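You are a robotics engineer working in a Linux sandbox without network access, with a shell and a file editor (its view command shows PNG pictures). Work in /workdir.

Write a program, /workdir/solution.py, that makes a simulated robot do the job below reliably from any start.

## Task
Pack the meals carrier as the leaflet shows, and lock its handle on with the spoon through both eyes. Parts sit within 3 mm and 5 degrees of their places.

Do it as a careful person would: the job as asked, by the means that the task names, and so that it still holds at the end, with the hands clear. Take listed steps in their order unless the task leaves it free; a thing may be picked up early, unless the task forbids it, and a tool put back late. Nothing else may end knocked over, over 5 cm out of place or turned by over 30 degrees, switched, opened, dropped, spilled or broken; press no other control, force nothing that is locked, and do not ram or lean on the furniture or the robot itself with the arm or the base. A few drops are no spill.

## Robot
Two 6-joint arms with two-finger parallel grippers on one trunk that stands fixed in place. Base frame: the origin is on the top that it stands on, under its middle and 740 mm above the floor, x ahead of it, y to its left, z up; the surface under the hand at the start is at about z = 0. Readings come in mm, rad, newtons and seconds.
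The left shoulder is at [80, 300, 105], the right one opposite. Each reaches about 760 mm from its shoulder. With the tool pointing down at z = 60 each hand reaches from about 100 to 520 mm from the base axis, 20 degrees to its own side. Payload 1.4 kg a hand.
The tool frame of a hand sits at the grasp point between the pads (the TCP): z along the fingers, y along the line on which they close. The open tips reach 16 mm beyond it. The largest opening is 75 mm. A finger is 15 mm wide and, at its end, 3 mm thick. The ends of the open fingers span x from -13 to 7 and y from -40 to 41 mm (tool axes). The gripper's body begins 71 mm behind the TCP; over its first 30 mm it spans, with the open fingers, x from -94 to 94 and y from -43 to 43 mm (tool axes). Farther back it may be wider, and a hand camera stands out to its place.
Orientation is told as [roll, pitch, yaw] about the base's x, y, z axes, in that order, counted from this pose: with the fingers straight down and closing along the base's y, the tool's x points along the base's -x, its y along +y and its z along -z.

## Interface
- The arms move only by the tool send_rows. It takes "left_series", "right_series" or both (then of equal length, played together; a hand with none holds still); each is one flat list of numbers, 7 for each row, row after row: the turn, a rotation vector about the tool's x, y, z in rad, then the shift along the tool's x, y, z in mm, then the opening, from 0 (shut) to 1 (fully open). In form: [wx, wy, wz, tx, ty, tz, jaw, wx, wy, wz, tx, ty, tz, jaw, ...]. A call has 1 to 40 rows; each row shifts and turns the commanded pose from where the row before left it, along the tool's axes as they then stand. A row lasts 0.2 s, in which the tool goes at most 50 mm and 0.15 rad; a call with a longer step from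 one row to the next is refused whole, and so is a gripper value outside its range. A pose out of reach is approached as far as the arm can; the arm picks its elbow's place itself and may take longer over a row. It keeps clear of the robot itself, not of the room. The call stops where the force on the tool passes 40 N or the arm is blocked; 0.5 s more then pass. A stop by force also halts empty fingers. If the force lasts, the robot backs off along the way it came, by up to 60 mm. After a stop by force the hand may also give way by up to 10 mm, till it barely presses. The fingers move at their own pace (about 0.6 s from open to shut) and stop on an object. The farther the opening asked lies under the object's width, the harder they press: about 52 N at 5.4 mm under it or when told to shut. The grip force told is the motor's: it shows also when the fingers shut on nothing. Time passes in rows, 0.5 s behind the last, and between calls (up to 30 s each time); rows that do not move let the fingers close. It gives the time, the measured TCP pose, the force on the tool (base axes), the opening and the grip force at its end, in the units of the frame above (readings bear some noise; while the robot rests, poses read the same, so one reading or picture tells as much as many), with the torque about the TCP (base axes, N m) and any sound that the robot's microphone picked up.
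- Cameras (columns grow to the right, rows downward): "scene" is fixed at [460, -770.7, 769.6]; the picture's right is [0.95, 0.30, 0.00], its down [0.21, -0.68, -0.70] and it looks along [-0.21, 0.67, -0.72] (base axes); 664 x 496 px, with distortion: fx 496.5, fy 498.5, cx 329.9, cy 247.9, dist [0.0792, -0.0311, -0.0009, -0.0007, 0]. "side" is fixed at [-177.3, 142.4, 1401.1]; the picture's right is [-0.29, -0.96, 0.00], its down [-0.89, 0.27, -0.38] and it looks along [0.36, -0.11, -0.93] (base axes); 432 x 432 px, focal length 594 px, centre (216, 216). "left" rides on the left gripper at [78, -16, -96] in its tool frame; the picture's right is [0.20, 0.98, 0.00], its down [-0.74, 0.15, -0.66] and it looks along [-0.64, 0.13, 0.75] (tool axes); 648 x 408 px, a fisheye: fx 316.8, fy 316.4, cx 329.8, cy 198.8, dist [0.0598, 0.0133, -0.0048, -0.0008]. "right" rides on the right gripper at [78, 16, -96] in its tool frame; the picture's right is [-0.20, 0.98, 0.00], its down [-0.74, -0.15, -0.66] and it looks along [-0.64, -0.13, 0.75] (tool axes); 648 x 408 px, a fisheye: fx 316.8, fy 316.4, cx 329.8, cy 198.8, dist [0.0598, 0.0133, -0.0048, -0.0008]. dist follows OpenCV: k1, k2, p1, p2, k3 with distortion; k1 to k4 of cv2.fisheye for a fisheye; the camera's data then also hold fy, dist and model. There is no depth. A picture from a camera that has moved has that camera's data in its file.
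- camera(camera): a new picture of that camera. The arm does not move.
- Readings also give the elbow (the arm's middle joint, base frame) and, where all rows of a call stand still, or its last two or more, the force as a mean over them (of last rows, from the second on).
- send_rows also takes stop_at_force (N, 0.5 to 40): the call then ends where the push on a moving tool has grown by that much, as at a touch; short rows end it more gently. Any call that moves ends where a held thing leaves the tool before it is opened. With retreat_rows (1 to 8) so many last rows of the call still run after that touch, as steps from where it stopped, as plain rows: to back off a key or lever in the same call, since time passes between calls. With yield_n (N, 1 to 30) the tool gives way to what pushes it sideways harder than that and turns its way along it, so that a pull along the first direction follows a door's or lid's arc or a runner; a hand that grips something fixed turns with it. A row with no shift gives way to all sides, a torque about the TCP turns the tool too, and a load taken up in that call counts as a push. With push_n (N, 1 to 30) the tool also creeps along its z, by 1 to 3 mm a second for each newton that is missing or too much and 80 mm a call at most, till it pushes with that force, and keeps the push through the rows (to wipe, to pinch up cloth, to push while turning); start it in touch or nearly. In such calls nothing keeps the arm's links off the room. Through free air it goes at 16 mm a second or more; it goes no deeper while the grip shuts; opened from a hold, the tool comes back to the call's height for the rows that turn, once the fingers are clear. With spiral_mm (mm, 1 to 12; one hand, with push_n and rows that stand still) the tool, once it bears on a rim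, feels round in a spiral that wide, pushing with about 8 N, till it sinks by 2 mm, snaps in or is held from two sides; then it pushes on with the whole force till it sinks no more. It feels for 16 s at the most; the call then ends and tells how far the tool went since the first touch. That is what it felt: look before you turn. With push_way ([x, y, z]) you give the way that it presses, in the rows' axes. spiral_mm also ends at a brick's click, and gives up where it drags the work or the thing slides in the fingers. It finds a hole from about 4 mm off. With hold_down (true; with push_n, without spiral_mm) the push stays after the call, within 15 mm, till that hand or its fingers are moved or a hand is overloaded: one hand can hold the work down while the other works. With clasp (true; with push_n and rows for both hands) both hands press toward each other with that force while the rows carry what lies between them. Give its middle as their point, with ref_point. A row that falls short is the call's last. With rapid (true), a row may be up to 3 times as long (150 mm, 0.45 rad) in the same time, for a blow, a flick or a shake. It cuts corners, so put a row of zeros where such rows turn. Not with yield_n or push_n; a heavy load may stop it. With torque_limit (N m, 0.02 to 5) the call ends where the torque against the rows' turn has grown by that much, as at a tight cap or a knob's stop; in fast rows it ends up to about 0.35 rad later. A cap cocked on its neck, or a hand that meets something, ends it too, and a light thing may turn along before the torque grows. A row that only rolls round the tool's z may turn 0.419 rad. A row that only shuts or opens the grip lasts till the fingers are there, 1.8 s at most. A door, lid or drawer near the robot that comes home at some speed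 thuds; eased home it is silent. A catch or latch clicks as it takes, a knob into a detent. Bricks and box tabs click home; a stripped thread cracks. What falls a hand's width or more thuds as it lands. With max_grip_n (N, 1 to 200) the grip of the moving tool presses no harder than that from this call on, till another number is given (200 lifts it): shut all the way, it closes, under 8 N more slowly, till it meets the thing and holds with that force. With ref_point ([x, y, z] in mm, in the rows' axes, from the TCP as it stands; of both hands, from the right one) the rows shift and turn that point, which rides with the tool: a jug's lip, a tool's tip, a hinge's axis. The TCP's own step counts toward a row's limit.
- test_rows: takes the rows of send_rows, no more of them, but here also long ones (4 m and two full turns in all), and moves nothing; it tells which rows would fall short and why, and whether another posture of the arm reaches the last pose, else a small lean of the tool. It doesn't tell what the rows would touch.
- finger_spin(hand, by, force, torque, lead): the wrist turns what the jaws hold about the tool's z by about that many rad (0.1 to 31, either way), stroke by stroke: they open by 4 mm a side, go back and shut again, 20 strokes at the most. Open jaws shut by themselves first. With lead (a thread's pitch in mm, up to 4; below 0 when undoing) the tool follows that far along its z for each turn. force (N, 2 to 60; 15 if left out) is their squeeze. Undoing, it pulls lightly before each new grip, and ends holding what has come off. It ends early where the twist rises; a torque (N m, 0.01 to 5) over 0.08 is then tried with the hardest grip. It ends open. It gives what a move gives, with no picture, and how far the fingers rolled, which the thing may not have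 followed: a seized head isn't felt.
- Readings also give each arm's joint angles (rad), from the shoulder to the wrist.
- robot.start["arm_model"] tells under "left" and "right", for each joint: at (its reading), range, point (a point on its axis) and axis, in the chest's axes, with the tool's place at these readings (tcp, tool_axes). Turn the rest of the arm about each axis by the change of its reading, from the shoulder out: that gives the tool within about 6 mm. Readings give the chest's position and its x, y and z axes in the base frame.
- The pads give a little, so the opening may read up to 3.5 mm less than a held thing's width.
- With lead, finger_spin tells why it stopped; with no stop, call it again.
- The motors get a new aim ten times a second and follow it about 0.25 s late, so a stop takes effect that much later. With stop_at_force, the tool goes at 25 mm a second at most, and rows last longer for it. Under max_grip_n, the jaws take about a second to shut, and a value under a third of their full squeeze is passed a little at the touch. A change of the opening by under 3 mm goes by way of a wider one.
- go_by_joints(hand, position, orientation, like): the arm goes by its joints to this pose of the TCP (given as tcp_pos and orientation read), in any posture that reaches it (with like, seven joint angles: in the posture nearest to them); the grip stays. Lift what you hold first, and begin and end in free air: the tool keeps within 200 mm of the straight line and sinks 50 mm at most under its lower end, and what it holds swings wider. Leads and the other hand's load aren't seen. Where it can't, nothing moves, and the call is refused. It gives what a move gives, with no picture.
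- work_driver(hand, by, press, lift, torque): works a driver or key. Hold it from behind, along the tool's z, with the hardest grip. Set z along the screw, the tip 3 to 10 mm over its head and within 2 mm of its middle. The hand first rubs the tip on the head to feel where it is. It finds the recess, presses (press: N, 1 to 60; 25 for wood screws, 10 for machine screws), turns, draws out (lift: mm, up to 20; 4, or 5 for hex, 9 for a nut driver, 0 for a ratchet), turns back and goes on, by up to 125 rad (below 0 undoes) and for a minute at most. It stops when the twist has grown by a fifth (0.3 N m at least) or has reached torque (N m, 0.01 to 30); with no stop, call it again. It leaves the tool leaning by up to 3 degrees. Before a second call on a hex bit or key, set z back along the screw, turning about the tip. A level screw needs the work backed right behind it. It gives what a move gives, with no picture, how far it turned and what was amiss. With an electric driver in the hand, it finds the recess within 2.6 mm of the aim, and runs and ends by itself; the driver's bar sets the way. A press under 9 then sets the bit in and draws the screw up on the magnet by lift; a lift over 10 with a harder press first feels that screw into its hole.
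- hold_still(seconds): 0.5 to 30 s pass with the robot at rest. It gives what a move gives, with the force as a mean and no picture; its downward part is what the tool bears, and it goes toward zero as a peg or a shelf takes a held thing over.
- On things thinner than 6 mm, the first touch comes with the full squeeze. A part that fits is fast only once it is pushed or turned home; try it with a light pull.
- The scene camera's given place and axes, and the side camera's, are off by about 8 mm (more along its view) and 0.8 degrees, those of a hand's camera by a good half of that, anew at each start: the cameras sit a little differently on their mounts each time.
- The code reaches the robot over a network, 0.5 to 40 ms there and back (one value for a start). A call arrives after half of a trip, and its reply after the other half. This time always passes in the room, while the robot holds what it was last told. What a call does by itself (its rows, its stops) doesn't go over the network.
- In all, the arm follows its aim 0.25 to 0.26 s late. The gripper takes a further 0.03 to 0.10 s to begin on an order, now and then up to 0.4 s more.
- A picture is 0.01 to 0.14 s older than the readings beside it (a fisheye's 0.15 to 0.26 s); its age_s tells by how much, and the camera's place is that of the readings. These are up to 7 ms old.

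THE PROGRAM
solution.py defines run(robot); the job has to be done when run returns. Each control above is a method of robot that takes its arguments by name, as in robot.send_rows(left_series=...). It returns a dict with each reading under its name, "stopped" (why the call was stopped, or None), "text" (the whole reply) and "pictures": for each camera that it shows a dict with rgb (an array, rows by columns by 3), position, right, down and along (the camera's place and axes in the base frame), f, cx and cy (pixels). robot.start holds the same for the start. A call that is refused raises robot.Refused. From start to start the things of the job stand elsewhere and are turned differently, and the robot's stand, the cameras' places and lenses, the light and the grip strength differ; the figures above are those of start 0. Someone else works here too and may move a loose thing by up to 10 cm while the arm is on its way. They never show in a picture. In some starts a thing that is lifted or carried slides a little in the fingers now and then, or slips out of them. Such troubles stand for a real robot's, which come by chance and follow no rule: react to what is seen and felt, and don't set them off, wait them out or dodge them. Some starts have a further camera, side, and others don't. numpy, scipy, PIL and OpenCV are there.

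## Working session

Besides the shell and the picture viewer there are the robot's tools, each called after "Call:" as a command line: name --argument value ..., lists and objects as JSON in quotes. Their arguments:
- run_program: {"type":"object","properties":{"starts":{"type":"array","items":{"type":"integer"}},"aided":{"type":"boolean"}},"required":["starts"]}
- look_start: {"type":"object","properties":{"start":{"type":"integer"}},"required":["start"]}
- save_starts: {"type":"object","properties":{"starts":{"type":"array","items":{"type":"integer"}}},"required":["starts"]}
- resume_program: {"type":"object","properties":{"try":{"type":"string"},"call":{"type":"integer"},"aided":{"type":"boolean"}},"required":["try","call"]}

Start 0 reads:
t: 0.0
left_tcp_pos: [396.1, 297.3, 110.6]
left_orientation: [-0.002, 0.029, 0.002]
left_force: [0.5, 0.4, -0.3]
left_wrist_torque: [0.01, 0.0, -0.03]
left_finger_gap: 75.0
left_finger_force: 0.1
left_joint angles: [0.007, 0.45, 0.0, 1.333, 1.388, 1.569, 0.009]
left_elbow: [195.2, 298.8, 342.9]
right_tcp_pos: [396.9, -297.0, 118.9]
right_orientation: [0.004, 0.038, -0.002]
right_force: [0.6, 0.3, -0.1]
right_wrist_torque: [0.0, 0.01, 0.02]
right_finger_gap: 75.0
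right_finger_force: 0.0
right_joint angles: [0.005, 0.464, 0.0, 1.283, 1.433, 1.567, 0.009]
right_elbow: [197.9, -299.1, 341.1]
chest position: [-0.1, -0.0, 105.0]
chest axes: [[1.0, 0.0, 0.0], [0.0, 1.0, 0.0], [0.0, 0.0, 1.0]]
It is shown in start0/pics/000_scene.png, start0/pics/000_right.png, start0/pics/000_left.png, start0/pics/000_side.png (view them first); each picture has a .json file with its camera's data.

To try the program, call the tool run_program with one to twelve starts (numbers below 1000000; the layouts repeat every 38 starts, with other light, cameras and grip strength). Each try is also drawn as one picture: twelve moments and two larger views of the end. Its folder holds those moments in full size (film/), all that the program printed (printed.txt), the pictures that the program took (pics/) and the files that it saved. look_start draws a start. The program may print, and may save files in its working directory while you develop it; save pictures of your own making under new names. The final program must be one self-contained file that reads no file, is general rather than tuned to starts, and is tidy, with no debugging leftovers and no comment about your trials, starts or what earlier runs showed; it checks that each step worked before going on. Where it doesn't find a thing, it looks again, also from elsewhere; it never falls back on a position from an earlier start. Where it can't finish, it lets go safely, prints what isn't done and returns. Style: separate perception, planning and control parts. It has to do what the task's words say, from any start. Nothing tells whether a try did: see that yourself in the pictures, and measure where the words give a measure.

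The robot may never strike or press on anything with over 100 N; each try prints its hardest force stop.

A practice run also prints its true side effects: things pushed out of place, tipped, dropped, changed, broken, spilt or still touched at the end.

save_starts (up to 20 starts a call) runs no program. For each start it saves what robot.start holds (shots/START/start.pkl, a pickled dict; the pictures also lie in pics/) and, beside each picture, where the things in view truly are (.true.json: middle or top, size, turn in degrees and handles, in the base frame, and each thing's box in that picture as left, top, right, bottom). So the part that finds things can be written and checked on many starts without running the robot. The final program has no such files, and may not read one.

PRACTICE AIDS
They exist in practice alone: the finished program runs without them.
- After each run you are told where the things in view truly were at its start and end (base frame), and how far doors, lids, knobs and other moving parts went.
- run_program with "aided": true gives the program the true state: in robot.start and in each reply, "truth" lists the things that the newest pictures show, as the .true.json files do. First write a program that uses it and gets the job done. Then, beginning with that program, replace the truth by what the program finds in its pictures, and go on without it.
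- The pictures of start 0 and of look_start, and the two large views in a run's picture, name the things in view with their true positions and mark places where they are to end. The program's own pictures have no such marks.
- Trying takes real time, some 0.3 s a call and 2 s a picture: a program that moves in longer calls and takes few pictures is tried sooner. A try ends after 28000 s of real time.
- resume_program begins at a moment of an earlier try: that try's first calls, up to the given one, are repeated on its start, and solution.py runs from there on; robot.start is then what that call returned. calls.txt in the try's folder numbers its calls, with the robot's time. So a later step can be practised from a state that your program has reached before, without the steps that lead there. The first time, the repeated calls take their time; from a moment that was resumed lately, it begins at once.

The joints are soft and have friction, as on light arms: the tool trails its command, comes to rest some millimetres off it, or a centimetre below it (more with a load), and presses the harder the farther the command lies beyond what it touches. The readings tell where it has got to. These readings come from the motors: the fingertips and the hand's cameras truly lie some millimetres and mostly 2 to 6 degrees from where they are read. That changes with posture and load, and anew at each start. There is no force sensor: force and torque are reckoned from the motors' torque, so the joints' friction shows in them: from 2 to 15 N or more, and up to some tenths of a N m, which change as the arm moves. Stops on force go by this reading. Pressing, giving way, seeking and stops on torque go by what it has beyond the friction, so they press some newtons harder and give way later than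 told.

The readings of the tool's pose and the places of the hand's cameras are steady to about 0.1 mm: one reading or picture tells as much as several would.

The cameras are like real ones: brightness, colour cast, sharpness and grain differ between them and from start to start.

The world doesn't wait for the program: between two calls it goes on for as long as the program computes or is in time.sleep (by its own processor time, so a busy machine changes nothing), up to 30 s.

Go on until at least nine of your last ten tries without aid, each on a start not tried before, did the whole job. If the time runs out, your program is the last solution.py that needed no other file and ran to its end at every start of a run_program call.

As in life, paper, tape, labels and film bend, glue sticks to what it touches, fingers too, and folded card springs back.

```bash
cd /workdir; ls -laR . | head -50; cat start0/pics/*.json; nproc; python3 -c "import cv2,scipy,numpy;print(cv2.__version__,scipy.__version__,numpy.__version__)"
```

```text
.:
total 16
drwxr-xr-x  4 agent agent 4096 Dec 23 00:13 .
drwxr-xr-x 22 root  root  4096 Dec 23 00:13 ..
drwxr-xr-x  2 agent agent 4096 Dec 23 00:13 pics
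drwxr-xr-x  3 agent agent 4096 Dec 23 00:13 start0

./pics:
total 8
drwxr-xr-x 2 agent agent 4096 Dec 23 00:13 .
drwxr-xr-x 4 agent agent 4096 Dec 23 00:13 ..

./start0:
total 12
drwxr-xr-x 3 agent agent 4096 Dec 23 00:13 .
drwxr-xr-x 4 agent agent 4096 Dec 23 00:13 ..
drwxr-xr-x 2 agent agent 4096 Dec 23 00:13 pics

./start0/pics:
total 1368
drwxr-xr-x 2 agent agent   4096 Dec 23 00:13 .
drwxr-xr-x 3 agent agent   4096 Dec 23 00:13 ..
-rw-r--r-- 1 agent agent    271 Jan  1  1970 000_left.json
-rw-r--r-- 1 agent agent 364806 Jan  1  1970 000_left.png
-rw-r--r-- 1 agent agent    275 Jan  1  1970 000_right.json
-rw-r--r-- 1 agent agent 308492 Jan  1  1970 000_right.png
-rw-r--r-- 1 agent agent    274 Jan  1  1970 000_scene.json
-rw-r--r-- 1 agent agent 433415 Jan  1  1970 000_scene.png
-rw-r--r-- 1 agent agent    195 Jan  1  1970 000_side.json
-rw-r--r-- 1 agent agent 260043 Jan  1  1970 000_side.png
{"position": [320.9, 280.9, 209.4], "right": [-0.2058, 0.9786, 0.0045], "down": [0.757, 0.1564, 0.6345], "along": [0.6202, 0.1339, -0.7729], "f": 316.8, "cx": 329.8, "cy": 198.8, "fy": 316.4, "dist": [0.0598, 0.0133, -0.0048, -0.0008], "model": "fisheye", "age_s": 0.202}{"position": [322.6, -280.9, 218.4], "right": [0.2043, 0.9789, -0.0042], "down": [0.7626, -0.1564, 0.6276], "along": [0.6138, -0.1314, -0.7785], "f": 316.8, "cx": 329.8, "cy": 198.8, "fy": 316.4, "dist": [0.0598, 0.0133, -0.0048, -0.0008], "model": "fisheye", "age_s": 0.208}{"position": [460.0, -770.7, 769.6], "right": [0.9543, 0.2989, 0.0], "down": [0.2139, -0.683, -0.6984], "along": [-0.2088, 0.6665, -0.7157], "f": 496.5, "cx": 329.9, "cy": 247.9, "fy": 498.5, "dist": [0.0792, -0.0311, -0.0009, -0.0007, 0], "model": "radial", "age_s": 0.045}{"position": [-177.3, 142.4, 1401.1], "right": [-0.2895, -0.9572, 0.0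], "down": [-0.8869, 0.2682, -0.3761], "along": [0.36, -0.1089, -0.9266], "f": 593.5, "cx": 216.0, "cy": 216.0, "age_s": 0.05}2
4.12.0 1.16.1 2.3.5
```

View /workdir/start0/pics/000_scene.png

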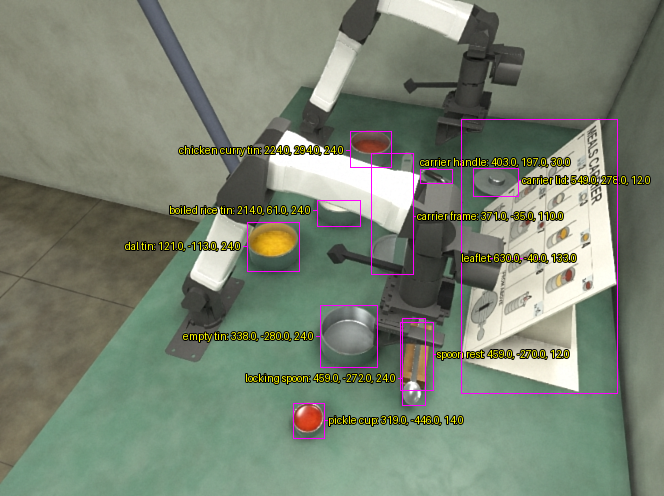

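View /workdir/start0/pics/000_right.png

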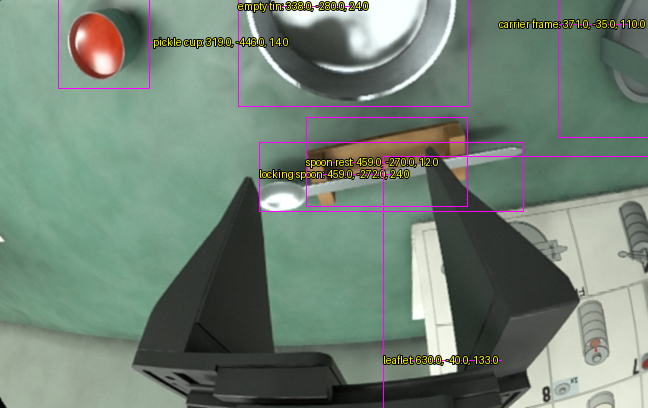

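View /workdir/start0/pics/000_left.png

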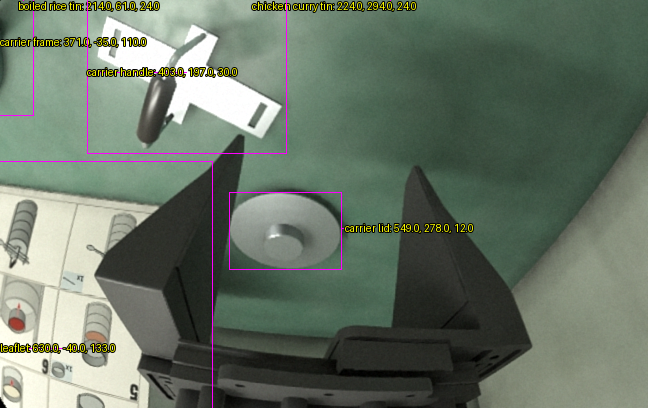

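View /workdir/start0/pics/000_side.png

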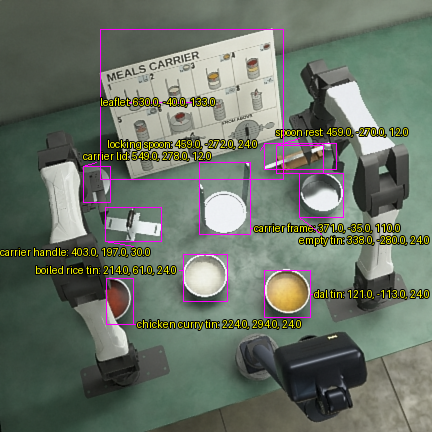

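Call:
save_starts --starts '[0,1,2,3,4,5,6,7,8,9,10,11,12,13,14,15,16,17,18,19]'

```text
shots/0: start.pkl, pics/000_scene.true.json, pics/000_right.true.json, pics/000_left.true.json, pics/000_side.true.json
shots/1: start.pkl, pics/000_scene.true.json, pics/000_right.true.json, pics/000_left.true.json, pics/000_side.true.json
shots/2: start.pkl, pics/000_scene.true.json, pics/000_right.true.json, pics/000_left.true.json, pics/000_side.true.json
shots/3: start.pkl, pics/000_scene.true.json, pics/000_right.true.json, pics/000_left.true.json, pics/000_side.true.json
shots/4: start.pkl, pics/000_scene.true.json, pics/000_right.true.json, pics/000_left.true.json, pics/000_side.true.json
shots/5: start.pkl, pics/000_scene.true.json, pics/000_right.true.json, pics/000_left.true.json, pics/000_side.true.json
shots/6: start.pkl, pics/000_scene.true.json, pics/000_right.true.json, pics/000_left.true.json, pics/000_side.true.json
shots/7: start.pkl, pics/000_scene.true.json, pics/000_right.true.json, pics/000_left.true.json, pics/000_side.true.json
shots/8: start.pkl, pics/000_scene.true.json, pics/000_right.true.json, pics/000_left.true.json, pics/000_side.true.json
shots/9: start.pkl, pics/000_scene.true.json, pics/000_right.true.json, pics/000_left.true.json, pics/000_side.true.json
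shots/10: start.pkl, pics/000_scene.true.json, pics/000_right.true.json, pics/000_left.true.json, pics/000_side.true.json
shots/11: start.pkl, pics/000_scene.true.json, pics/000_right.true.json, pics/000_left.true.json, pics/000_side.true.json
shots/12: start.pkl, pics/000_scene.true.json, pics/000_right.true.json, pics/000_left.true.json, pics/000_side.true.json
shots/13: start.pkl, pics/000_scene.true.json, pics/000_right.true.json, pics/000_left.true.json, pics/000_side.true.json
shots/14: start.pkl, pics/000_scene.true.json, pics/000_right.true.json, pics/000_left.true.json, pics/000_side.true.json
shots/15: start.pkl, pics/000_scene.true.json, pics/000_right.true.json, pics/000_left.true.json, pics/000_side.true.json
shots/16: start.pkl, pics/000_scene.true.json, pics/000_right.true.json, pics/000_left.true.json, pics/000_side.true.json
shots/17: start.pkl, pics/000_scene.true.json, pics/000_right.true.json, pics/000_left.true.json, pics/000_side.true.json
shots/18: start.pkl, pics/000_scene.true.json, pics/000_right.true.json, pics/000_left.true.json, pics/000_side.true.json
shots/19: start.pkl, pics/000_scene.true.json, pics/000_right.true.json, pics/000_left.true.json, pics/000_side.true.json
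```

Call:
save_starts --starts '[20,21,22,23,24,25,26,27,28,29,30,31,32,33,34,35,36,37]'

```text
shots/20: start.pkl, pics/000_scene.true.json, pics/000_right.true.json, pics/000_left.true.json, pics/000_side.true.json
shots/21: start.pkl, pics/000_scene.true.json, pics/000_right.true.json, pics/000_left.true.json, pics/000_side.true.json
shots/22: start.pkl, pics/000_scene.true.json, pics/000_right.true.json, pics/000_left.true.json, pics/000_side.true.json
shots/23: start.pkl, pics/000_scene.true.json, pics/000_right.true.json, pics/000_left.true.json, pics/000_side.true.json
shots/24: start.pkl, pics/000_scene.true.json, pics/000_right.true.json, pics/000_left.true.json, pics/000_side.true.json
shots/25: start.pkl, pics/000_scene.true.json, pics/000_right.true.json, pics/000_left.true.json, pics/000_side.true.json
shots/26: start.pkl, pics/000_scene.true.json, pics/000_right.true.json, pics/000_left.true.json, pics/000_side.true.json
shots/27: start.pkl, pics/000_scene.true.json, pics/000_right.true.json, pics/000_left.true.json, pics/000_side.true.json
shots/28: start.pkl, pics/000_scene.true.json, pics/000_right.true.json, pics/000_left.true.json, pics/000_side.true.json
shots/29: start.pkl, pics/000_scene.true.json, pics/000_right.true.json, pics/000_left.true.json, pics/000_side.true.json
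shots/30: start.pkl, pics/000_scene.true.json, pics/000_right.true.json, pics/000_left.true.json, pics/000_side.true.json
shots/31: start.pkl, pics/000_scene.true.json, pics/000_right.true.json, pics/000_left.true.json, pics/000_side.true.json
shots/32: start.pkl, pics/000_scene.true.json, pics/000_right.true.json, pics/000_left.true.json, pics/000_side.true.json
shots/33: start.pkl, pics/000_scene.true.json, pics/000_right.true.json, pics/000_left.true.json, pics/000_side.true.json
shots/34: start.pkl, pics/000_scene.true.json, pics/000_right.true.json, pics/000_left.true.json, pics/000_side.true.json
shots/35: start.pkl, pics/000_scene.true.json, pics/000_right.true.json, pics/000_left.true.json, pics/000_side.true.json
shots/36: start.pkl, pics/000_scene.true.json, pics/000_right.true.json, pics/000_left.true.json, pics/000_side.true.json
shots/37: start.pkl, pics/000_scene.true.json, pics/000_right.true.json, pics/000_left.true.json, pics/000_side.true.json
```

```bash
cd /workdir; ls shots/0/pics shots/1/pics; cat shots/0/pics/000_scene.true.json; echo; python3 -c "
import pickle
s=pickle.load(open('shots/0/start.pkl','rb'))
for k,v in s.items():
    if k=='pictures':
        for c,p in v.items(): print(c,{a:(b if a!='rgb' else b.shape) for a,b in p.items()})
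    else: print(k,v)
for i in range(38):
    s=pickle.load(open(f'shots/{i}/start.pkl','rb'))
    print(i,list(s['pictures']),s['pictures']['scene']['position'],s['pictures']['scene']['f'],s['pictures']['scene']['rgb'].shape, s['pictures'].get('side',{}).get('position'),s['pictures']['left']['rgb'].shape,s['pictures']['left']['f'],s['left_tcp_pos'],s['right_tcp_pos'])
"
```

```text
shots/0/pics:
000_left.json
000_left.png
000_left.true.json
000_right.json
000_right.png
000_right.true.json
000_scene.json
000_scene.png
000_scene.true.json
000_side.json
000_side.png
000_side.true.json

shots/1/pics:
000_left.json
000_left.png
000_left.true.json
000_right.json
000_right.png
000_right.true.json
000_scene.json
000_scene.png
000_scene.true.json
000_side.json
000_side.png
000_side.true.json
{"time_s": 0.0, "things": [{"name": "carrier frame", "centre": [371.0, -35.0, 110.0], "size": [120.0, 112.0, 221.0], "yaw": 102.0, "tilt": 0, "foot_top_z": [0.0, 221.0], "box": [371, 153, 413, 274]}, {"name": "boiled rice tin", "centre": [214.0, 61.0, 24.0], "size": [104.0, 104.0, 47.0], "yaw": -127.0, "tilt": 0, "foot_top_z": [0.0, 47.0], "box": [317, 200, 360, 226]}, {"name": "dal tin", "centre": [121.0, -113.0, 24.0], "size": [104.0, 104.0, 47.0], "yaw": -22.0, "tilt": 0, "foot_top_z": [0.0, 47.0], "box": [247, 222, 299, 271]}, {"name": "chicken curry tin", "centre": [224.0, 294.0, 24.0], "size": [104.0, 104.0, 47.0], "yaw": -15.0, "tilt": 0, "foot_top_z": [0.0, 47.0], "box": [350, 131, 391, 167]}, {"name": "empty tin", "centre": [338.0, -280.0, 24.0], "size": [104.0, 104.0, 47.0], "yaw": -126.0, "tilt": 0, "foot_top_z": [0.0, 47.0], "box": [320, 305, 377, 367]}, {"name": "pickle cup", "centre": [319.0, -446.0, 14.0], "size": [48.0, 48.0, 27.0], "yaw": 176.0, "tilt": 0, "foot_top_z": [0.0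, 27.0], "box": [293, 403, 324, 438]}, {"name": "carrier lid", "centre": [549.0, 278.0, 12.0], "size": [107.0, 107.0, 24.0], "yaw": 17.0, "tilt": 0, "foot_top_z": [0.0, 24.0], "box": [473, 168, 518, 196]}, {"name": "carrier handle", "centre": [403.0, 197.0, 30.0], "size": [140.0, 76.0, 60.0], "yaw": 65.0, "tilt": 0, "foot_top_z": [0.0, 60.0], "box": [420, 169, 452, 183]}, {"name": "locking spoon", "centre": [459.0, -272.0, 24.0], "size": [208.0, 29.0, 7.0], "yaw": -86.0, "tilt": 0, "foot_top_z": [20.0, 27.0], "box": [402, 318, 425, 405]}, {"name": "spoon rest", "centre": [459.0, -270.0, 12.0], "size": [120.0, 40.0, 24.0], "yaw": -86.0, "tilt": 0, "foot_top_z": [0.0, 24.0], "box": [400, 322, 433, 390]}, {"name": "leaflet", "centre": [630.0, -40.0, 133.0], "size": [420.0, 193.0, 265.0], "yaw": -90.0, "tilt": 0, "foot_top_z": [0.0, 265.0], "box": [461, 119, 617, 393]}]}
stopped None
text t: 0.0
left_tcp_pos: [396.1, 297.3, 110.6]
left_orientation: [-0.002, 0.029, 0.002]
left_force: [0.5, 0.4, -0.3]
left_wrist_torque: [0.01, 0.0, -0.03]
left_finger_gap: 75.0
left_finger_force: 0.1
left_joint angles: [0.007, 0.45, 0.0, 1.333, 1.388, 1.569, 0.009]
left_elbow: [195.2, 298.8, 342.9]
right_tcp_pos: [396.9, -297.0, 118.9]
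right_orientation: [0.004, 0.038, -0.002]
right_force: [0.6, 0.3, -0.1]
right_wrist_torque: [0.0, 0.01, 0.02]
right_finger_gap: 75.0
right_finger_force: 0.0
right_joint angles: [0.005, 0.464, 0.0, 1.283, 1.433, 1.567, 0.009]
right_elbow: [197.9, -299.1, 341.1]
chest position: [-0.1, -0.0, 105.0]
chest axes: [[1.0, 0.0, 0.0], [0.0, 1.0, 0.0], [0.0, 0.0, 1.0]]
t 0.0
left_tcp_pos [396.1, 297.3, 110.6]
left_orientation [-0.002, 0.029, 0.002]
left_force [0.5, 0.4, -0.3]
left_wrist_torque [0.01, 0.0, -0.03]
left_finger_gap 75.0
left_finger_force 0.1
left_joint angles [0.007, 0.45, 0.0, 1.333, 1.388, 1.569, 0.009]
left_elbow [195.2, 298.8, 342.9]
right_tcp_pos [396.9, -297.0, 118.9]
right_orientation [0.004, 0.038, -0.002]
right_force [0.6, 0.3, -0.1]
right_wrist_torque [0.0, 0.01, 0.02]
right_finger_gap 75.0
right_finger_force 0.0
right_joint angles [0.005, 0.464, 0.0, 1.283, 1.433, 1.567, 0.009]
right_elbow [197.9, -299.1, 341.1]
chest position [-0.1, -0.0, 105.0]
chest axes [[1.0, 0.0, 0.0], [0.0, 1.0, 0.0], [0.0, 0.0, 1.0]]
scene {'position': array([ 460. , -770.7,  769.6]), 'right': array([0.9543, 0.2989, 0.    ]), 'down': array([ 0.2139, -0.683 , -0.6984]), 'along': array([-0.2088,  0.6665, -0.7157]), 'f': 496.5, 'cx': 329.9, 'cy': 247.9, 'fy': 498.5, 'dist': array([ 0.0792, -0.0311, -0.0009, -0.0007,  0.    ]), 'model': 'radial', 'age_s': 0.045, 'rgb': (496, 664, 3)}
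right {'position': array([ 322.6, -280.9,  218.4]), 'right': array([ 0.2043,  0.9789, -0.0042]), 'down': array([ 0.7626, -0.1564,  0.6276]), 'along': array([ 0.6138, -0.1314, -0.7785]), 'f': 316.8, 'cx': 329.8, 'cy': 198.8, 'fy': 316.4, 'dist': array([ 0.0598,  0.0133, -0.0048, -0.0008]), 'model': 'fisheye', 'age_s': 0.208, 'rgb': (408, 648, 3)}
left {'position': array([320.9, 280.9, 209.4]), 'right': array([-0.2058,  0.9786,  0.0045]), 'down': array([0.757 , 0.1564, 0.6345]), 'along': array([ 0.6202,  0.1339, -0.7729]), 'f': 316.8, 'cx': 329.8, 'cy': 198.8, 'fy': 316.4, 'dist': array([ 0.0598,  0.0133, -0.0048, -0.0008]), 'model': 'fisheye', 'age_s': 0.202, 'rgb': (408, 648, 3)}
side {'position': array([-177.3,  142.4, 1401.1]), 'right': array([-0.2895, -0.9572,  0.    ]), 'down': array([-0.8869,  0.2682, -0.3761]), 'along': array([ 0.36  , -0.1089, -0.9266]), 'f': 593.5, 'cx': 216.0, 'cy': 216.0, 'age_s': 0.05, 'rgb': (432, 432, 3)}
arm_model {'left': {'at': [0.00628, 0.45117, 0.0, 1.33291, 1.38719, 1.56905, 0.0082], 'range': [[-2.58309, 3.01942], [-1.53589, 2.05949], [0.0, 0.0], [0.03491, 3.05433], [-1.53589, 1.53589], [0.03491, 3.10669], [-2.05949, 2.05949]], 'point': [[60.0, 300.0, -40.9], [80.0, 299.8, 0.0], [80.0, 299.8, 0.0], [195.1, 299.1, 237.6], [447.2, 297.5, 244.4], [484.5, 297.3, 169.3], [444.0, 297.5, 135.2]], 'axis': [[0.0, 0.0, -1.0], [0.0063, 1.0, 0.0], [0.0, 0.0, 0.0], [0.0063, 1.0, 0.0], [0.0063, 1.0, 0.0], [0.9995, -0.0063, -0.0296], [0.0296, 0.0015, 0.9996]], 'slides': [False, False, False, False, False, False, False], 'tcp': [396.1, 297.2, 5.5], 'tool_axes': [[-0.9996, -0.0019, 0.0296], [-0.002, 1.0, -0.0015], [-0.0296, -0.0015, -0.9996]]}, 'right': {'at': [0.00611, 0.46478, 0.0, 1.28194, 1.43292, 1.56678, 0.00855], 'range': [[-2.58309, 3.01942], [-1.53589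, 2.05949], [0.0, 0.0], [0.03491, 3.05433], [-1.53589, 1.53589], [0.03491, 3.10669], [-2.05949, 2.05949]], 'point': [[60.0, -300.0, -40.9], [80.0, -299.9, 0.0], [80.0, -299.9, 0.0], [198.3, -299.1, 236.0], [450.0, -297.6, 252.2], [486.7, -297.4, 176.8], [445.9, -297.5, 143.0]], 'axis': [[0.0, 0.0, 1.0], [-0.006, 1.0, 0.0], [0.0, 0.0, 0.0], [-0.006, 1.0, 0.0], [-0.006, 1.0, 0.0], [-0.9993, -0.006, 0.038], [-0.038, 0.0038, -0.9993]], 'slides': [False, False, False, False, False, False, False], 'tcp': [396.9, -296.9, 13.8], 'tool_axes': [[-0.9993, 0.0025, 0.038], [0.0027, 1.0, 0.0037], [-0.038, 0.0038, -0.9993]]}}
0 ['scene', 'right', 'left', 'side'] [ 460.  -770.7  769.6] 496.5 (496, 664, 3) [-177.3  142.4 1401.1] (408, 648, 3) 316.8 [396.1, 297.3, 110.6] [396.9, -297.0, 118.9]
1 ['scene', 'right', 'left', 'side'] [-179.  427.  966.] 492.4 (496, 664, 3) [-276.2 -565.8 1243.6] (408, 648, 3) 316.8 [397.1, 296.6, 110.2] [397.5, -296.6, 118.5]
2 ['scene', 'right', 'left', 'side'] [-246.6 -381.2  863. ] 590.6 (496, 664, 3) [ -177.8 -1038.6  1374.4] (408, 648, 3) 316.8 [397.0, 296.5, 109.9] [397.8, -296.5, 118.2]
3 ['scene', 'right', 'left', 'side'] [-122.3 -580.2  828.3] 475.9 (496, 664, 3) [ 73.4 465.9 928.8] (408, 648, 3) 316.8 [396.6, 296.4, 109.5] [397.6, -296.7, 117.8]
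4 ['scene', 'right', 'left', 'side'] [-327.7 -839.3 1457. ] 652.3 (496, 664, 3) [ 112.8 -852.7 1036.2] (408, 648, 3) 316.8 [399.1, 296.8, 116.3] [398.2, -297.0, 117.9]
5 ['scene', 'right', 'left', 'side'] [-467.2 -869.2 1546. ] 652.3 (496, 664, 3) [ 310.8 -883.5 1235.4] (408, 648, 3) 316.8 [396.2, 296.6, 110.4] [397.4, -297.0, 118.7]
6 ['scene', 'right', 'left', 'side'] [  580.1 -1185.8  1287.3] 652.3 (496, 664, 3) [-268.9 -773.5 1034.6] (408, 648, 3) 316.8 [397.0, 296.1, 108.7] [397.9, -296.4, 116.8]
7 ['scene', 'right', 'left', 'side'] [-132.2 -523.1  944.7] 444.2 (496, 664, 3) [ -16.   119.7 1038.1] (408, 648, 3) 316.8 [397.5, 296.8, 110.0] [397.4, -296.8, 118.4]
8 ['scene', 'right', 'left', 'side'] [ -327.5 -1315.3  1214.5] 652.3 (496, 664, 3) [  148.9 -1851.   1505.8] (408, 648, 3) 316.8 [397.3, 296.5, 103.1] [398.2, -296.3, 119.8]
9 ['scene', 'right', 'left', 'side'] [ -582.1 -1040.2  1096.8] 652.3 (496, 664, 3) [-188.4 -444.3  809.8] (408, 648, 3) 316.8 [398.1, 297.0, 116.5] [397.3, -296.7, 118.1]
10 ['scene', 'right', 'left', 'side'] [ -370.7 -1077.9   893.1] 652.3 (496, 664, 3) [ -78.5    2.5 1107.8] (408, 648, 3) 316.8 [397.8, 296.5, 110.2] [397.7, -296.8, 118.4]
11 ['scene', 'right', 'left', 'side'] [ 542.5 -767.9 1181.6] 652.3 (496, 664, 3) [-106.4 -742.2 1182.1] (408, 648, 3) 316.8 [398.6, 296.8, 110.3] [397.5, -297.1, 119.0]
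12 ['scene', 'right', 'left', 'side'] [-308.9 -683.8 1242.6] 652.3 (496, 664, 3) [ 622.3 -559.2  959. ] (408, 648, 3) 316.8 [396.7, 297.1, 109.1] [398.7, -296.7, 116.7]
13 ['scene', 'right', 'left', 'side'] [-40.3 407.2 946.5] 484.2 (496, 664, 3) [-276.6 -897.7 1548. ] (408, 648, 3) 316.8 [398.2, 296.3, 109.5] [398.7, -297.0, 117.5]
14 ['scene', 'right', 'left', 'side'] [-337.3  426.4  766.9] 572.9 (496, 664, 3) [  -37.4 -1040.7   977.8] (408, 648, 3) 316.8 [397.6, 296.9, 110.6] [397.4, -297.1, 118.4]
15 ['scene', 'right', 'left', 'side'] [-690.2 -630.7 1367.3] 652.3 (496, 664, 3) [-272.6 -274.8  856. ] (408, 648, 3) 316.8 [396.7, 296.3, 111.3] [396.3, -296.5, 119.0]
16 ['scene', 'right', 'left', 'side'] [ -16.4 -339.1  970.8] 434.1 (496, 664, 3) [668.2 606.  970.7] (408, 648, 3) 316.8 [377.2, 408.7, 109.6] [397.4, -296.6, 118.3]
17 ['scene', 'right', 'left', 'side'] [-367.5 -433.1  671.3] 620.3 (496, 664, 3) [-1167.7 -1183.9  1271.3] (408, 648, 3) 316.8 [397.4, 296.3, 109.2] [397.3, -297.0, 117.7]
18 ['scene', 'right', 'left', 'side'] [-232.6  470.6  854.2] 548.5 (496, 664, 3) [ -48.3 -763.2  663.4] (408, 648, 3) 316.8 [394.0, 296.6, 115.5] [394.4, -299.4, 121.7]
19 ['scene', 'right', 'left', 'side'] [ 628.3 -341.   932.8] 476.8 (496, 664, 3) [ -61.7 -415.6  934.2] (408, 648, 3) 316.8 [398.1, 296.5, 109.7] [397.4, -296.5, 118.5]
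20 ['scene', 'right', 'left', 'side'] [-228.2 -513.1  821. ] 648.1 (496, 664, 3) [615.8 408.2 937.5] (408, 648, 3) 316.8 [398.8, 296.8, 114.9] [397.9, -297.2, 116.9]
21 ['scene', 'right', 'left', 'side'] [-261.8 -760.8 1049.9] 652.3 (496, 664, 3) [-10.  536.8 922.8] (408, 648, 3) 316.8 [396.9, 296.9, 109.8] [397.3, -296.3, 118.2]
22 ['scene', 'right', 'left', 'side'] [-508.4 -826.4  847.7] 652.3 (496, 664, 3) [  60.5  212.  1122.1] (408, 648, 3) 316.8 [398.1, 296.3, 104.4] [396.0, -296.6, 119.6]
23 ['scene', 'right', 'left', 'side'] [ -846.9 -2192.1  1524.7] 652.3 (496, 664, 3) [ -620.3 -1714.4  1241.2] (408, 648, 3) 316.8 [398.2, 296.8, 108.9] [398.1, -296.6, 117.1]
24 ['scene', 'right', 'left', 'side'] [ -569.9 -1180.9  1098.8] 652.3 (496, 664, 3) [  18.   328.4 1058.8] (408, 648, 3) 316.8 [397.1, 297.8, 109.7] [397.7, -296.3, 118.2]
25 ['scene', 'right', 'left', 'side'] [ -29.2 -878.2 1113.4] 652.3 (496, 664, 3) [  88.   200.8 1100.5] (408, 648, 3) 316.8 [397.1, 296.2, 109.1] [398.2, -296.7, 117.0]
26 ['scene', 'right', 'left', 'side'] [-182.4 -429.1  880.5] 515.5 (496, 664, 3) [-563.9 -772.7 1427.2] (408, 648, 3) 316.8 [398.4, 296.5, 110.0] [397.7, -297.0, 118.5]
27 ['scene', 'right', 'left', 'side'] [-163.4  395.2  938.8] 549.2 (496, 664, 3) [579.5 471.7 938.2] (408, 648, 3) 316.8 [398.0, 296.7, 115.5] [397.7, -296.7, 118.5]
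28 ['scene', 'right', 'left', 'side'] [673.7 421.8 901.8] 515.9 (496, 664, 3) [-171.3 -367.9  902. ] (408, 648, 3) 316.8 [396.8, 296.6, 109.6] [397.4, -297.1, 118.3]
29 ['scene', 'right', 'left', 'side'] [-208.7 -712.5  642.4] 565.1 (496, 664, 3) [-225.7   -8.7 1382.6] (408, 648, 3) 316.8 [397.5, 296.8, 109.3] [397.9, -296.5, 117.2]
30 ['scene', 'right', 'left', 'side'] [-131.1  328.7  946.7] 563.3 (496, 664, 3) [  611.6 -1116.6  1007.6] (408, 648, 3) 316.8 [396.1, 296.4, 109.9] [396.5, -296.5, 118.8]
31 ['scene', 'right', 'left', 'side'] [ -47.3 -529.4  785. ] 543.8 (496, 664, 3) [-746.2 -842.2 1171.4] (408, 648, 3) 316.8 [68.5, 572.4, 119.2] [397.0, -296.6, 103.7]
32 ['scene', 'right', 'left', 'side'] [-153.2 -828.9 1087.1] 652.3 (496, 664, 3) [-141.1  554.4  897. ] (408, 648, 3) 316.8 [396.3, 296.9, 107.6] [397.6, -296.9, 116.1]
33 ['scene', 'right', 'left', 'side'] [-237.1 -617.9  707.6] 571.5 (496, 664, 3) [  60.4  223.4 1093.7] (408, 648, 3) 316.8 [305.2, 297.4, 134.9] [398.3, -295.9, 116.3]
34 ['scene', 'right', 'left', 'side'] [-502.8 -648.   971.3] 652.3 (496, 664, 3) [ 253.6 -506.2  967.2] (408, 648, 3) 316.8 [397.2, 296.4, 102.2] [398.4, -296.9, 116.4]
35 ['scene', 'right', 'left', 'side'] [   -1.5 -1178.8  1440.3] 652.3 (496, 664, 3) [-44.8 435.7 970.3] (408, 648, 3) 316.8 [397.6, 296.5, 109.6] [398.2, -297.1, 117.7]
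36 ['scene', 'right', 'left', 'side'] [-257.  -592.5  750.1] 652.3 (496, 664, 3) [  43.6   76.3 1114.7] (408, 648, 3) 316.8 [393.1, 296.6, 112.6] [396.5, -296.7, 119.0]
37 ['scene', 'right', 'left', 'side'] [-439.  -849.4 1395.3] 652.3 (496, 664, 3) [-361.9  569.8 1178.9] (408, 648, 3) 316.8 [399.6, 296.7, 117.6] [395.3, -296.8, 119.9]
```

```bash
cd /workdir; mkdir -p dev; cat > dev/truth.py <<'E'
import json,glob
def truth(i):
    T={}
    for f in glob.glob(f'/workdir/shots/{i}/pics/*.true.json'):
        for t in json.load(open(f))['things']: T[t['name']]=t
    return T
E
cd dev; python3 -c "
from truth import *
for i in range(38):
    T=truth(i)
    print('---',i)
    for n,t in sorted(T.items()): print('  ',n,t['centre'],t['size'],t['yaw'],t['tilt'],t['foot_top_z'], [k for k in t if k not in ('name','centre','size','yaw','tilt','foot_top_z','box')] or '')
" > all.txt; head -75 all.txt; awk -F'[' '{print $1}' all.txt | grep -v -e --- | sort | uniq -c
python3 -c "
from PIL import Image
for k in range(0,38,12):
    W=Image.new('RGB',(664*3,496*4))
    for j in range(12):
        if k+j<38: W.paste(Image.open(f'../shots/{k+j}/pics/000_scene.png'),(664*(j%3),496*(j//3)))
    W.save(f'scenes{k}.png')
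"
```

```text
--- 0
   boiled rice tin [214.0, 61.0, 24.0] [104.0, 104.0, 47.0] -127.0 0 [0.0, 47.0] 
   carrier frame [371.0, -35.0, 110.0] [120.0, 112.0, 221.0] 102.0 0 [0.0, 221.0] 
   carrier handle [403.0, 197.0, 30.0] [140.0, 76.0, 60.0] 65.0 0 [0.0, 60.0] 
   carrier lid [549.0, 278.0, 12.0] [107.0, 107.0, 24.0] 17.0 0 [0.0, 24.0] 
   chicken curry tin [224.0, 294.0, 24.0] [104.0, 104.0, 47.0] -15.0 0 [0.0, 47.0] 
   dal tin [121.0, -113.0, 24.0] [104.0, 104.0, 47.0] -22.0 0 [0.0, 47.0] 
   empty tin [338.0, -280.0, 24.0] [104.0, 104.0, 47.0] -126.0 0 [0.0, 47.0] 
   leaflet [630.0, -40.0, 133.0] [420.0, 193.0, 265.0] -90.0 0 [0.0, 265.0] 
   locking spoon [459.0, -272.0, 24.0] [208.0, 29.0, 7.0] -86.0 0 [20.0, 27.0] 
   pickle cup [319.0, -446.0, 14.0] [48.0, 48.0, 27.0] 176.0 0 [0.0, 27.0] 
   spoon rest [459.0, -270.0, 12.0] [120.0, 40.0, 24.0] -86.0 0 [0.0, 24.0] 
--- 1
   boiled rice tin [215.0, 178.0, 24.0] [104.0, 104.0, 47.0] 148.0 0 [0.0, 47.0] 
   carrier frame [180.0, 26.0, 110.0] [120.0, 112.0, 221.0] 91.0 0 [0.0, 221.0] 
   carrier handle [396.0, 232.0, 30.0] [140.0, 76.0, 60.0] -94.0 0 [0.0, 60.0] 
   carrier lid [532.0, 424.0, 12.0] [107.0, 107.0, 24.0] -85.0 0 [0.0, 24.0] 
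   chicken curry tin [337.0, 398.0, 24.0] [104.0, 104.0, 47.0] 114.0 0 [0.0, 47.0] 
   dal tin [283.0, -133.0, 24.0] [104.0, 104.0, 47.0] 118.0 0 [0.0, 47.0] 
   dough roll [170.0, -640.0, 37.0] [38.0, 38.0, 66.0] -90.0 0 [4.0, 70.0] 
   empty tin [293.0, -356.0, 24.0] [104.0, 104.0, 47.0] 169.0 0 [0.0, 47.0] 
   leaflet [631.0, 61.0, 133.0] [420.0, 193.0, 265.0] -87.0 0 [0.0, 265.0] 
   locking spoon [453.0, -152.0, 24.0] [208.0, 29.0, 7.0] -99.0 0 [20.0, 27.0] 
   pickle cup [352.0, 61.0, 14.0] [48.0, 48.0, 27.0] 14.0 0 [0.0, 27.0] 
   spoon rest [454.0, -150.0, 12.0] [120.0, 40.0, 24.0] -99.0 0 [0.0, 24.0] 
   steel saucer [170.0, -640.0, 6.0] [100.0, 100.0, 12.0] -90.0 0 [0.0, 12.0] 
--- 2
   boiled rice tin [289.0, 277.0, 24.0] [104.0, 104.0, 47.0] -86.0 0 [0.0, 47.0] 
   carrier frame [273.0, 127.0, 110.0] [120.0, 112.0, 221.0] -177.0 0 [0.0, 221.0] 
   carrier handle [441.0, 145.0, 30.0] [140.0, 76.0, 60.0] -74.0 0 [0.0, 60.0] 
   carrier lid [352.0, 544.0, 12.0] [107.0, 107.0, 24.0] 22.0 0 [0.0, 24.0] 
   chicken curry tin [418.0, 299.0, 24.0] [104.0, 104.0, 47.0] 6.0 0 [0.0, 47.0] 
   dal tin [132.0, -43.0, 24.0] [104.0, 104.0, 47.0] -157.0 0 [0.0, 47.0] 
   empty tin [293.0, -207.0, 24.0] [104.0, 104.0, 47.0] -86.0 0 [0.0, 47.0] 
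   leaflet [650.0, 38.0, 133.0] [420.0, 193.0, 265.0] -88.0 0 [0.0, 265.0] 
   locking spoon [434.0, -180.0, 24.0] [208.0, 29.0, 7.0] -96.0 0 [20.0, 27.0] 
   pickle cup [301.0, -69.0, 14.0] [48.0, 48.0, 27.0] -142.0 0 [0.0, 27.0] 
   spoon rest [435.0, -178.0, 12.0] [120.0, 40.0, 24.0] -96.0 0 [0.0, 24.0] 
--- 3
   boiled rice tin [195.0, 126.0, 24.0] [104.0, 104.0, 47.0] 44.0 0 [0.0, 47.0] 
   carrier frame [270.0, -27.0, 110.0] [120.0, 112.0, 221.0] -178.0 0 [0.0, 221.0] 
   carrier handle [326.0, 129.0, 30.0] [140.0, 76.0, 60.0] -93.0 0 [0.0, 60.0] 
   carrier lid [569.0, 246.0, 12.0] [107.0, 107.0, 24.0] -53.0 0 [0.0, 24.0] 
   chicken curry tin [306.0, 336.0, 24.0] [104.0, 104.0, 47.0] -160.0 0 [0.0, 47.0] 
   dal tin [293.0, -238.0, 24.0] [104.0, 104.0, 47.0] 141.0 0 [0.0, 47.0] 
   empty tin [274.0, -451.0, 24.0] [104.0, 104.0, 47.0] 27.0 0 [0.0, 47.0] 
   leaflet [630.0, -95.0, 133.0] [420.0, 193.0, 265.0] -99.0 0 [0.0, 265.0] 
   locking spoon [455.0, -272.0, 24.0] [208.0, 29.0, 7.0] -98.0 0 [20.0, 27.0] 
   pickle cup [422.0, 75.0, 14.0] [48.0, 48.0, 27.0] 61.0 0 [0.0, 27.0] 
   spoon rest [455.0, -271.0, 12.0] [120.0, 40.0, 24.0] -98.0 0 [0.0, 24.0] 
--- 4
   boiled rice tin [345.0, 310.0, 24.0] [104.0, 104.0, 47.0] 58.0 0 [0.0, 47.0] 
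   carrier frame [209.0, 116.0, 110.0] [120.0, 112.0, 221.0] 106.0 0 [0.0, 221.0] 
   carrier handle [425.0, 115.0, 30.0] [140.0, 76.0, 60.0] 135.0 0 [0.0, 60.0] 
   carrier lid [560.0, 346.0, 12.0] [107.0, 107.0, 24.0] 125.0 0 [0.0, 24.0] 
   chicken curry tin [258.0, 516.0, 24.0] [104.0, 104.0, 47.0] 35.0 0 [0.0, 47.0] 
   dal tin [180.0, -63.0, 24.0] [104.0, 104.0, 47.0] -83.0 0 [0.0, 47.0] 
   empty tin [250.0, -232.0, 24.0] [104.0, 104.0, 47.0] -94.0 0 [0.0, 47.0] 
   leaflet [642.0, 5.0, 133.0] [420.0, 193.0, 265.0] -88.0 0 [0.0, 265.0] 
   locking spoon [436.0, -107.0, 24.0] [208.0, 29.0, 7.0] -127.0 0 [20.0, 27.0] 
   pickle cup [381.0, -313.0, 14.0] [48.0, 48.0, 27.0] -89.0 0 [0.0, 27.0] 
   spoon rest [437.0, -105.0, 12.0] [120.0, 40.0, 24.0] -127.0 0 [0.0, 24.0] 
--- 5
   boiled rice tin [294.0, 200.0, 24.0] [104.0, 104.0, 47.0] 59.0 0 [0.0, 47.0] 
   carrier frame [282.0, -6.0, 110.0] [120.0, 112.0, 221.0] 107.0 0 [0.0, 221.0] 
   carrier handle [431.0, 129.0, 30.0] [140.0, 76.0, 60.0] -94.0 0 [0.0, 60.0] 
   carrier lid [544.0, 354.0, 12.0] [107.0, 107.0, 24.0] 41.0 0 [0.0, 24.0] 
   chicken curry tin [341.0, 361.0, 24.0] [104.0, 104.0, 47.0] 152.0 0 [0.0, 47.0] 
   dal tin [133.0, -82.0, 24.0] [104.0, 104.0, 47.0] 180.0 0 [0.0, 47.0] 
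   empty tin [207.0, -445.0, 24.0] [104.0, 104.0, 47.0] 157.0 0 [0.0, 47.0] 
   leaflet [635.0, -11.0, 133.0] [420.0, 193.0, 265.0] -96.0 0 [0.0, 265.0] 
   locking spoon [381.0, -324.0, 24.0] [208.0, 29.0, 7.0] -122.0 0 [20.0, 27.0] 
   pickle cup [328.0, -189.0, 14.0] [48.0, 48.0, 27.0] 90.0 0 [0.0, 27.0] 
   spoon rest [382.0, -323.0, 12.0] [120.0, 40.0, 24.0] -122.0 0 [0.0, 24.0] 
--- 6
     38    boiled rice tin 
     38    carrier frame 
     38    carrier handle 
     38    carrier lid 
     38    chicken curry tin 
     38    dal tin 
      2    die rest 
     12    dough roll 
     38    empty tin 
     37    leaflet 
     38    locking spoon 
     38    pickle cup 
      1    slotted die 
     38    spoon rest 
     13    steel saucer 
```

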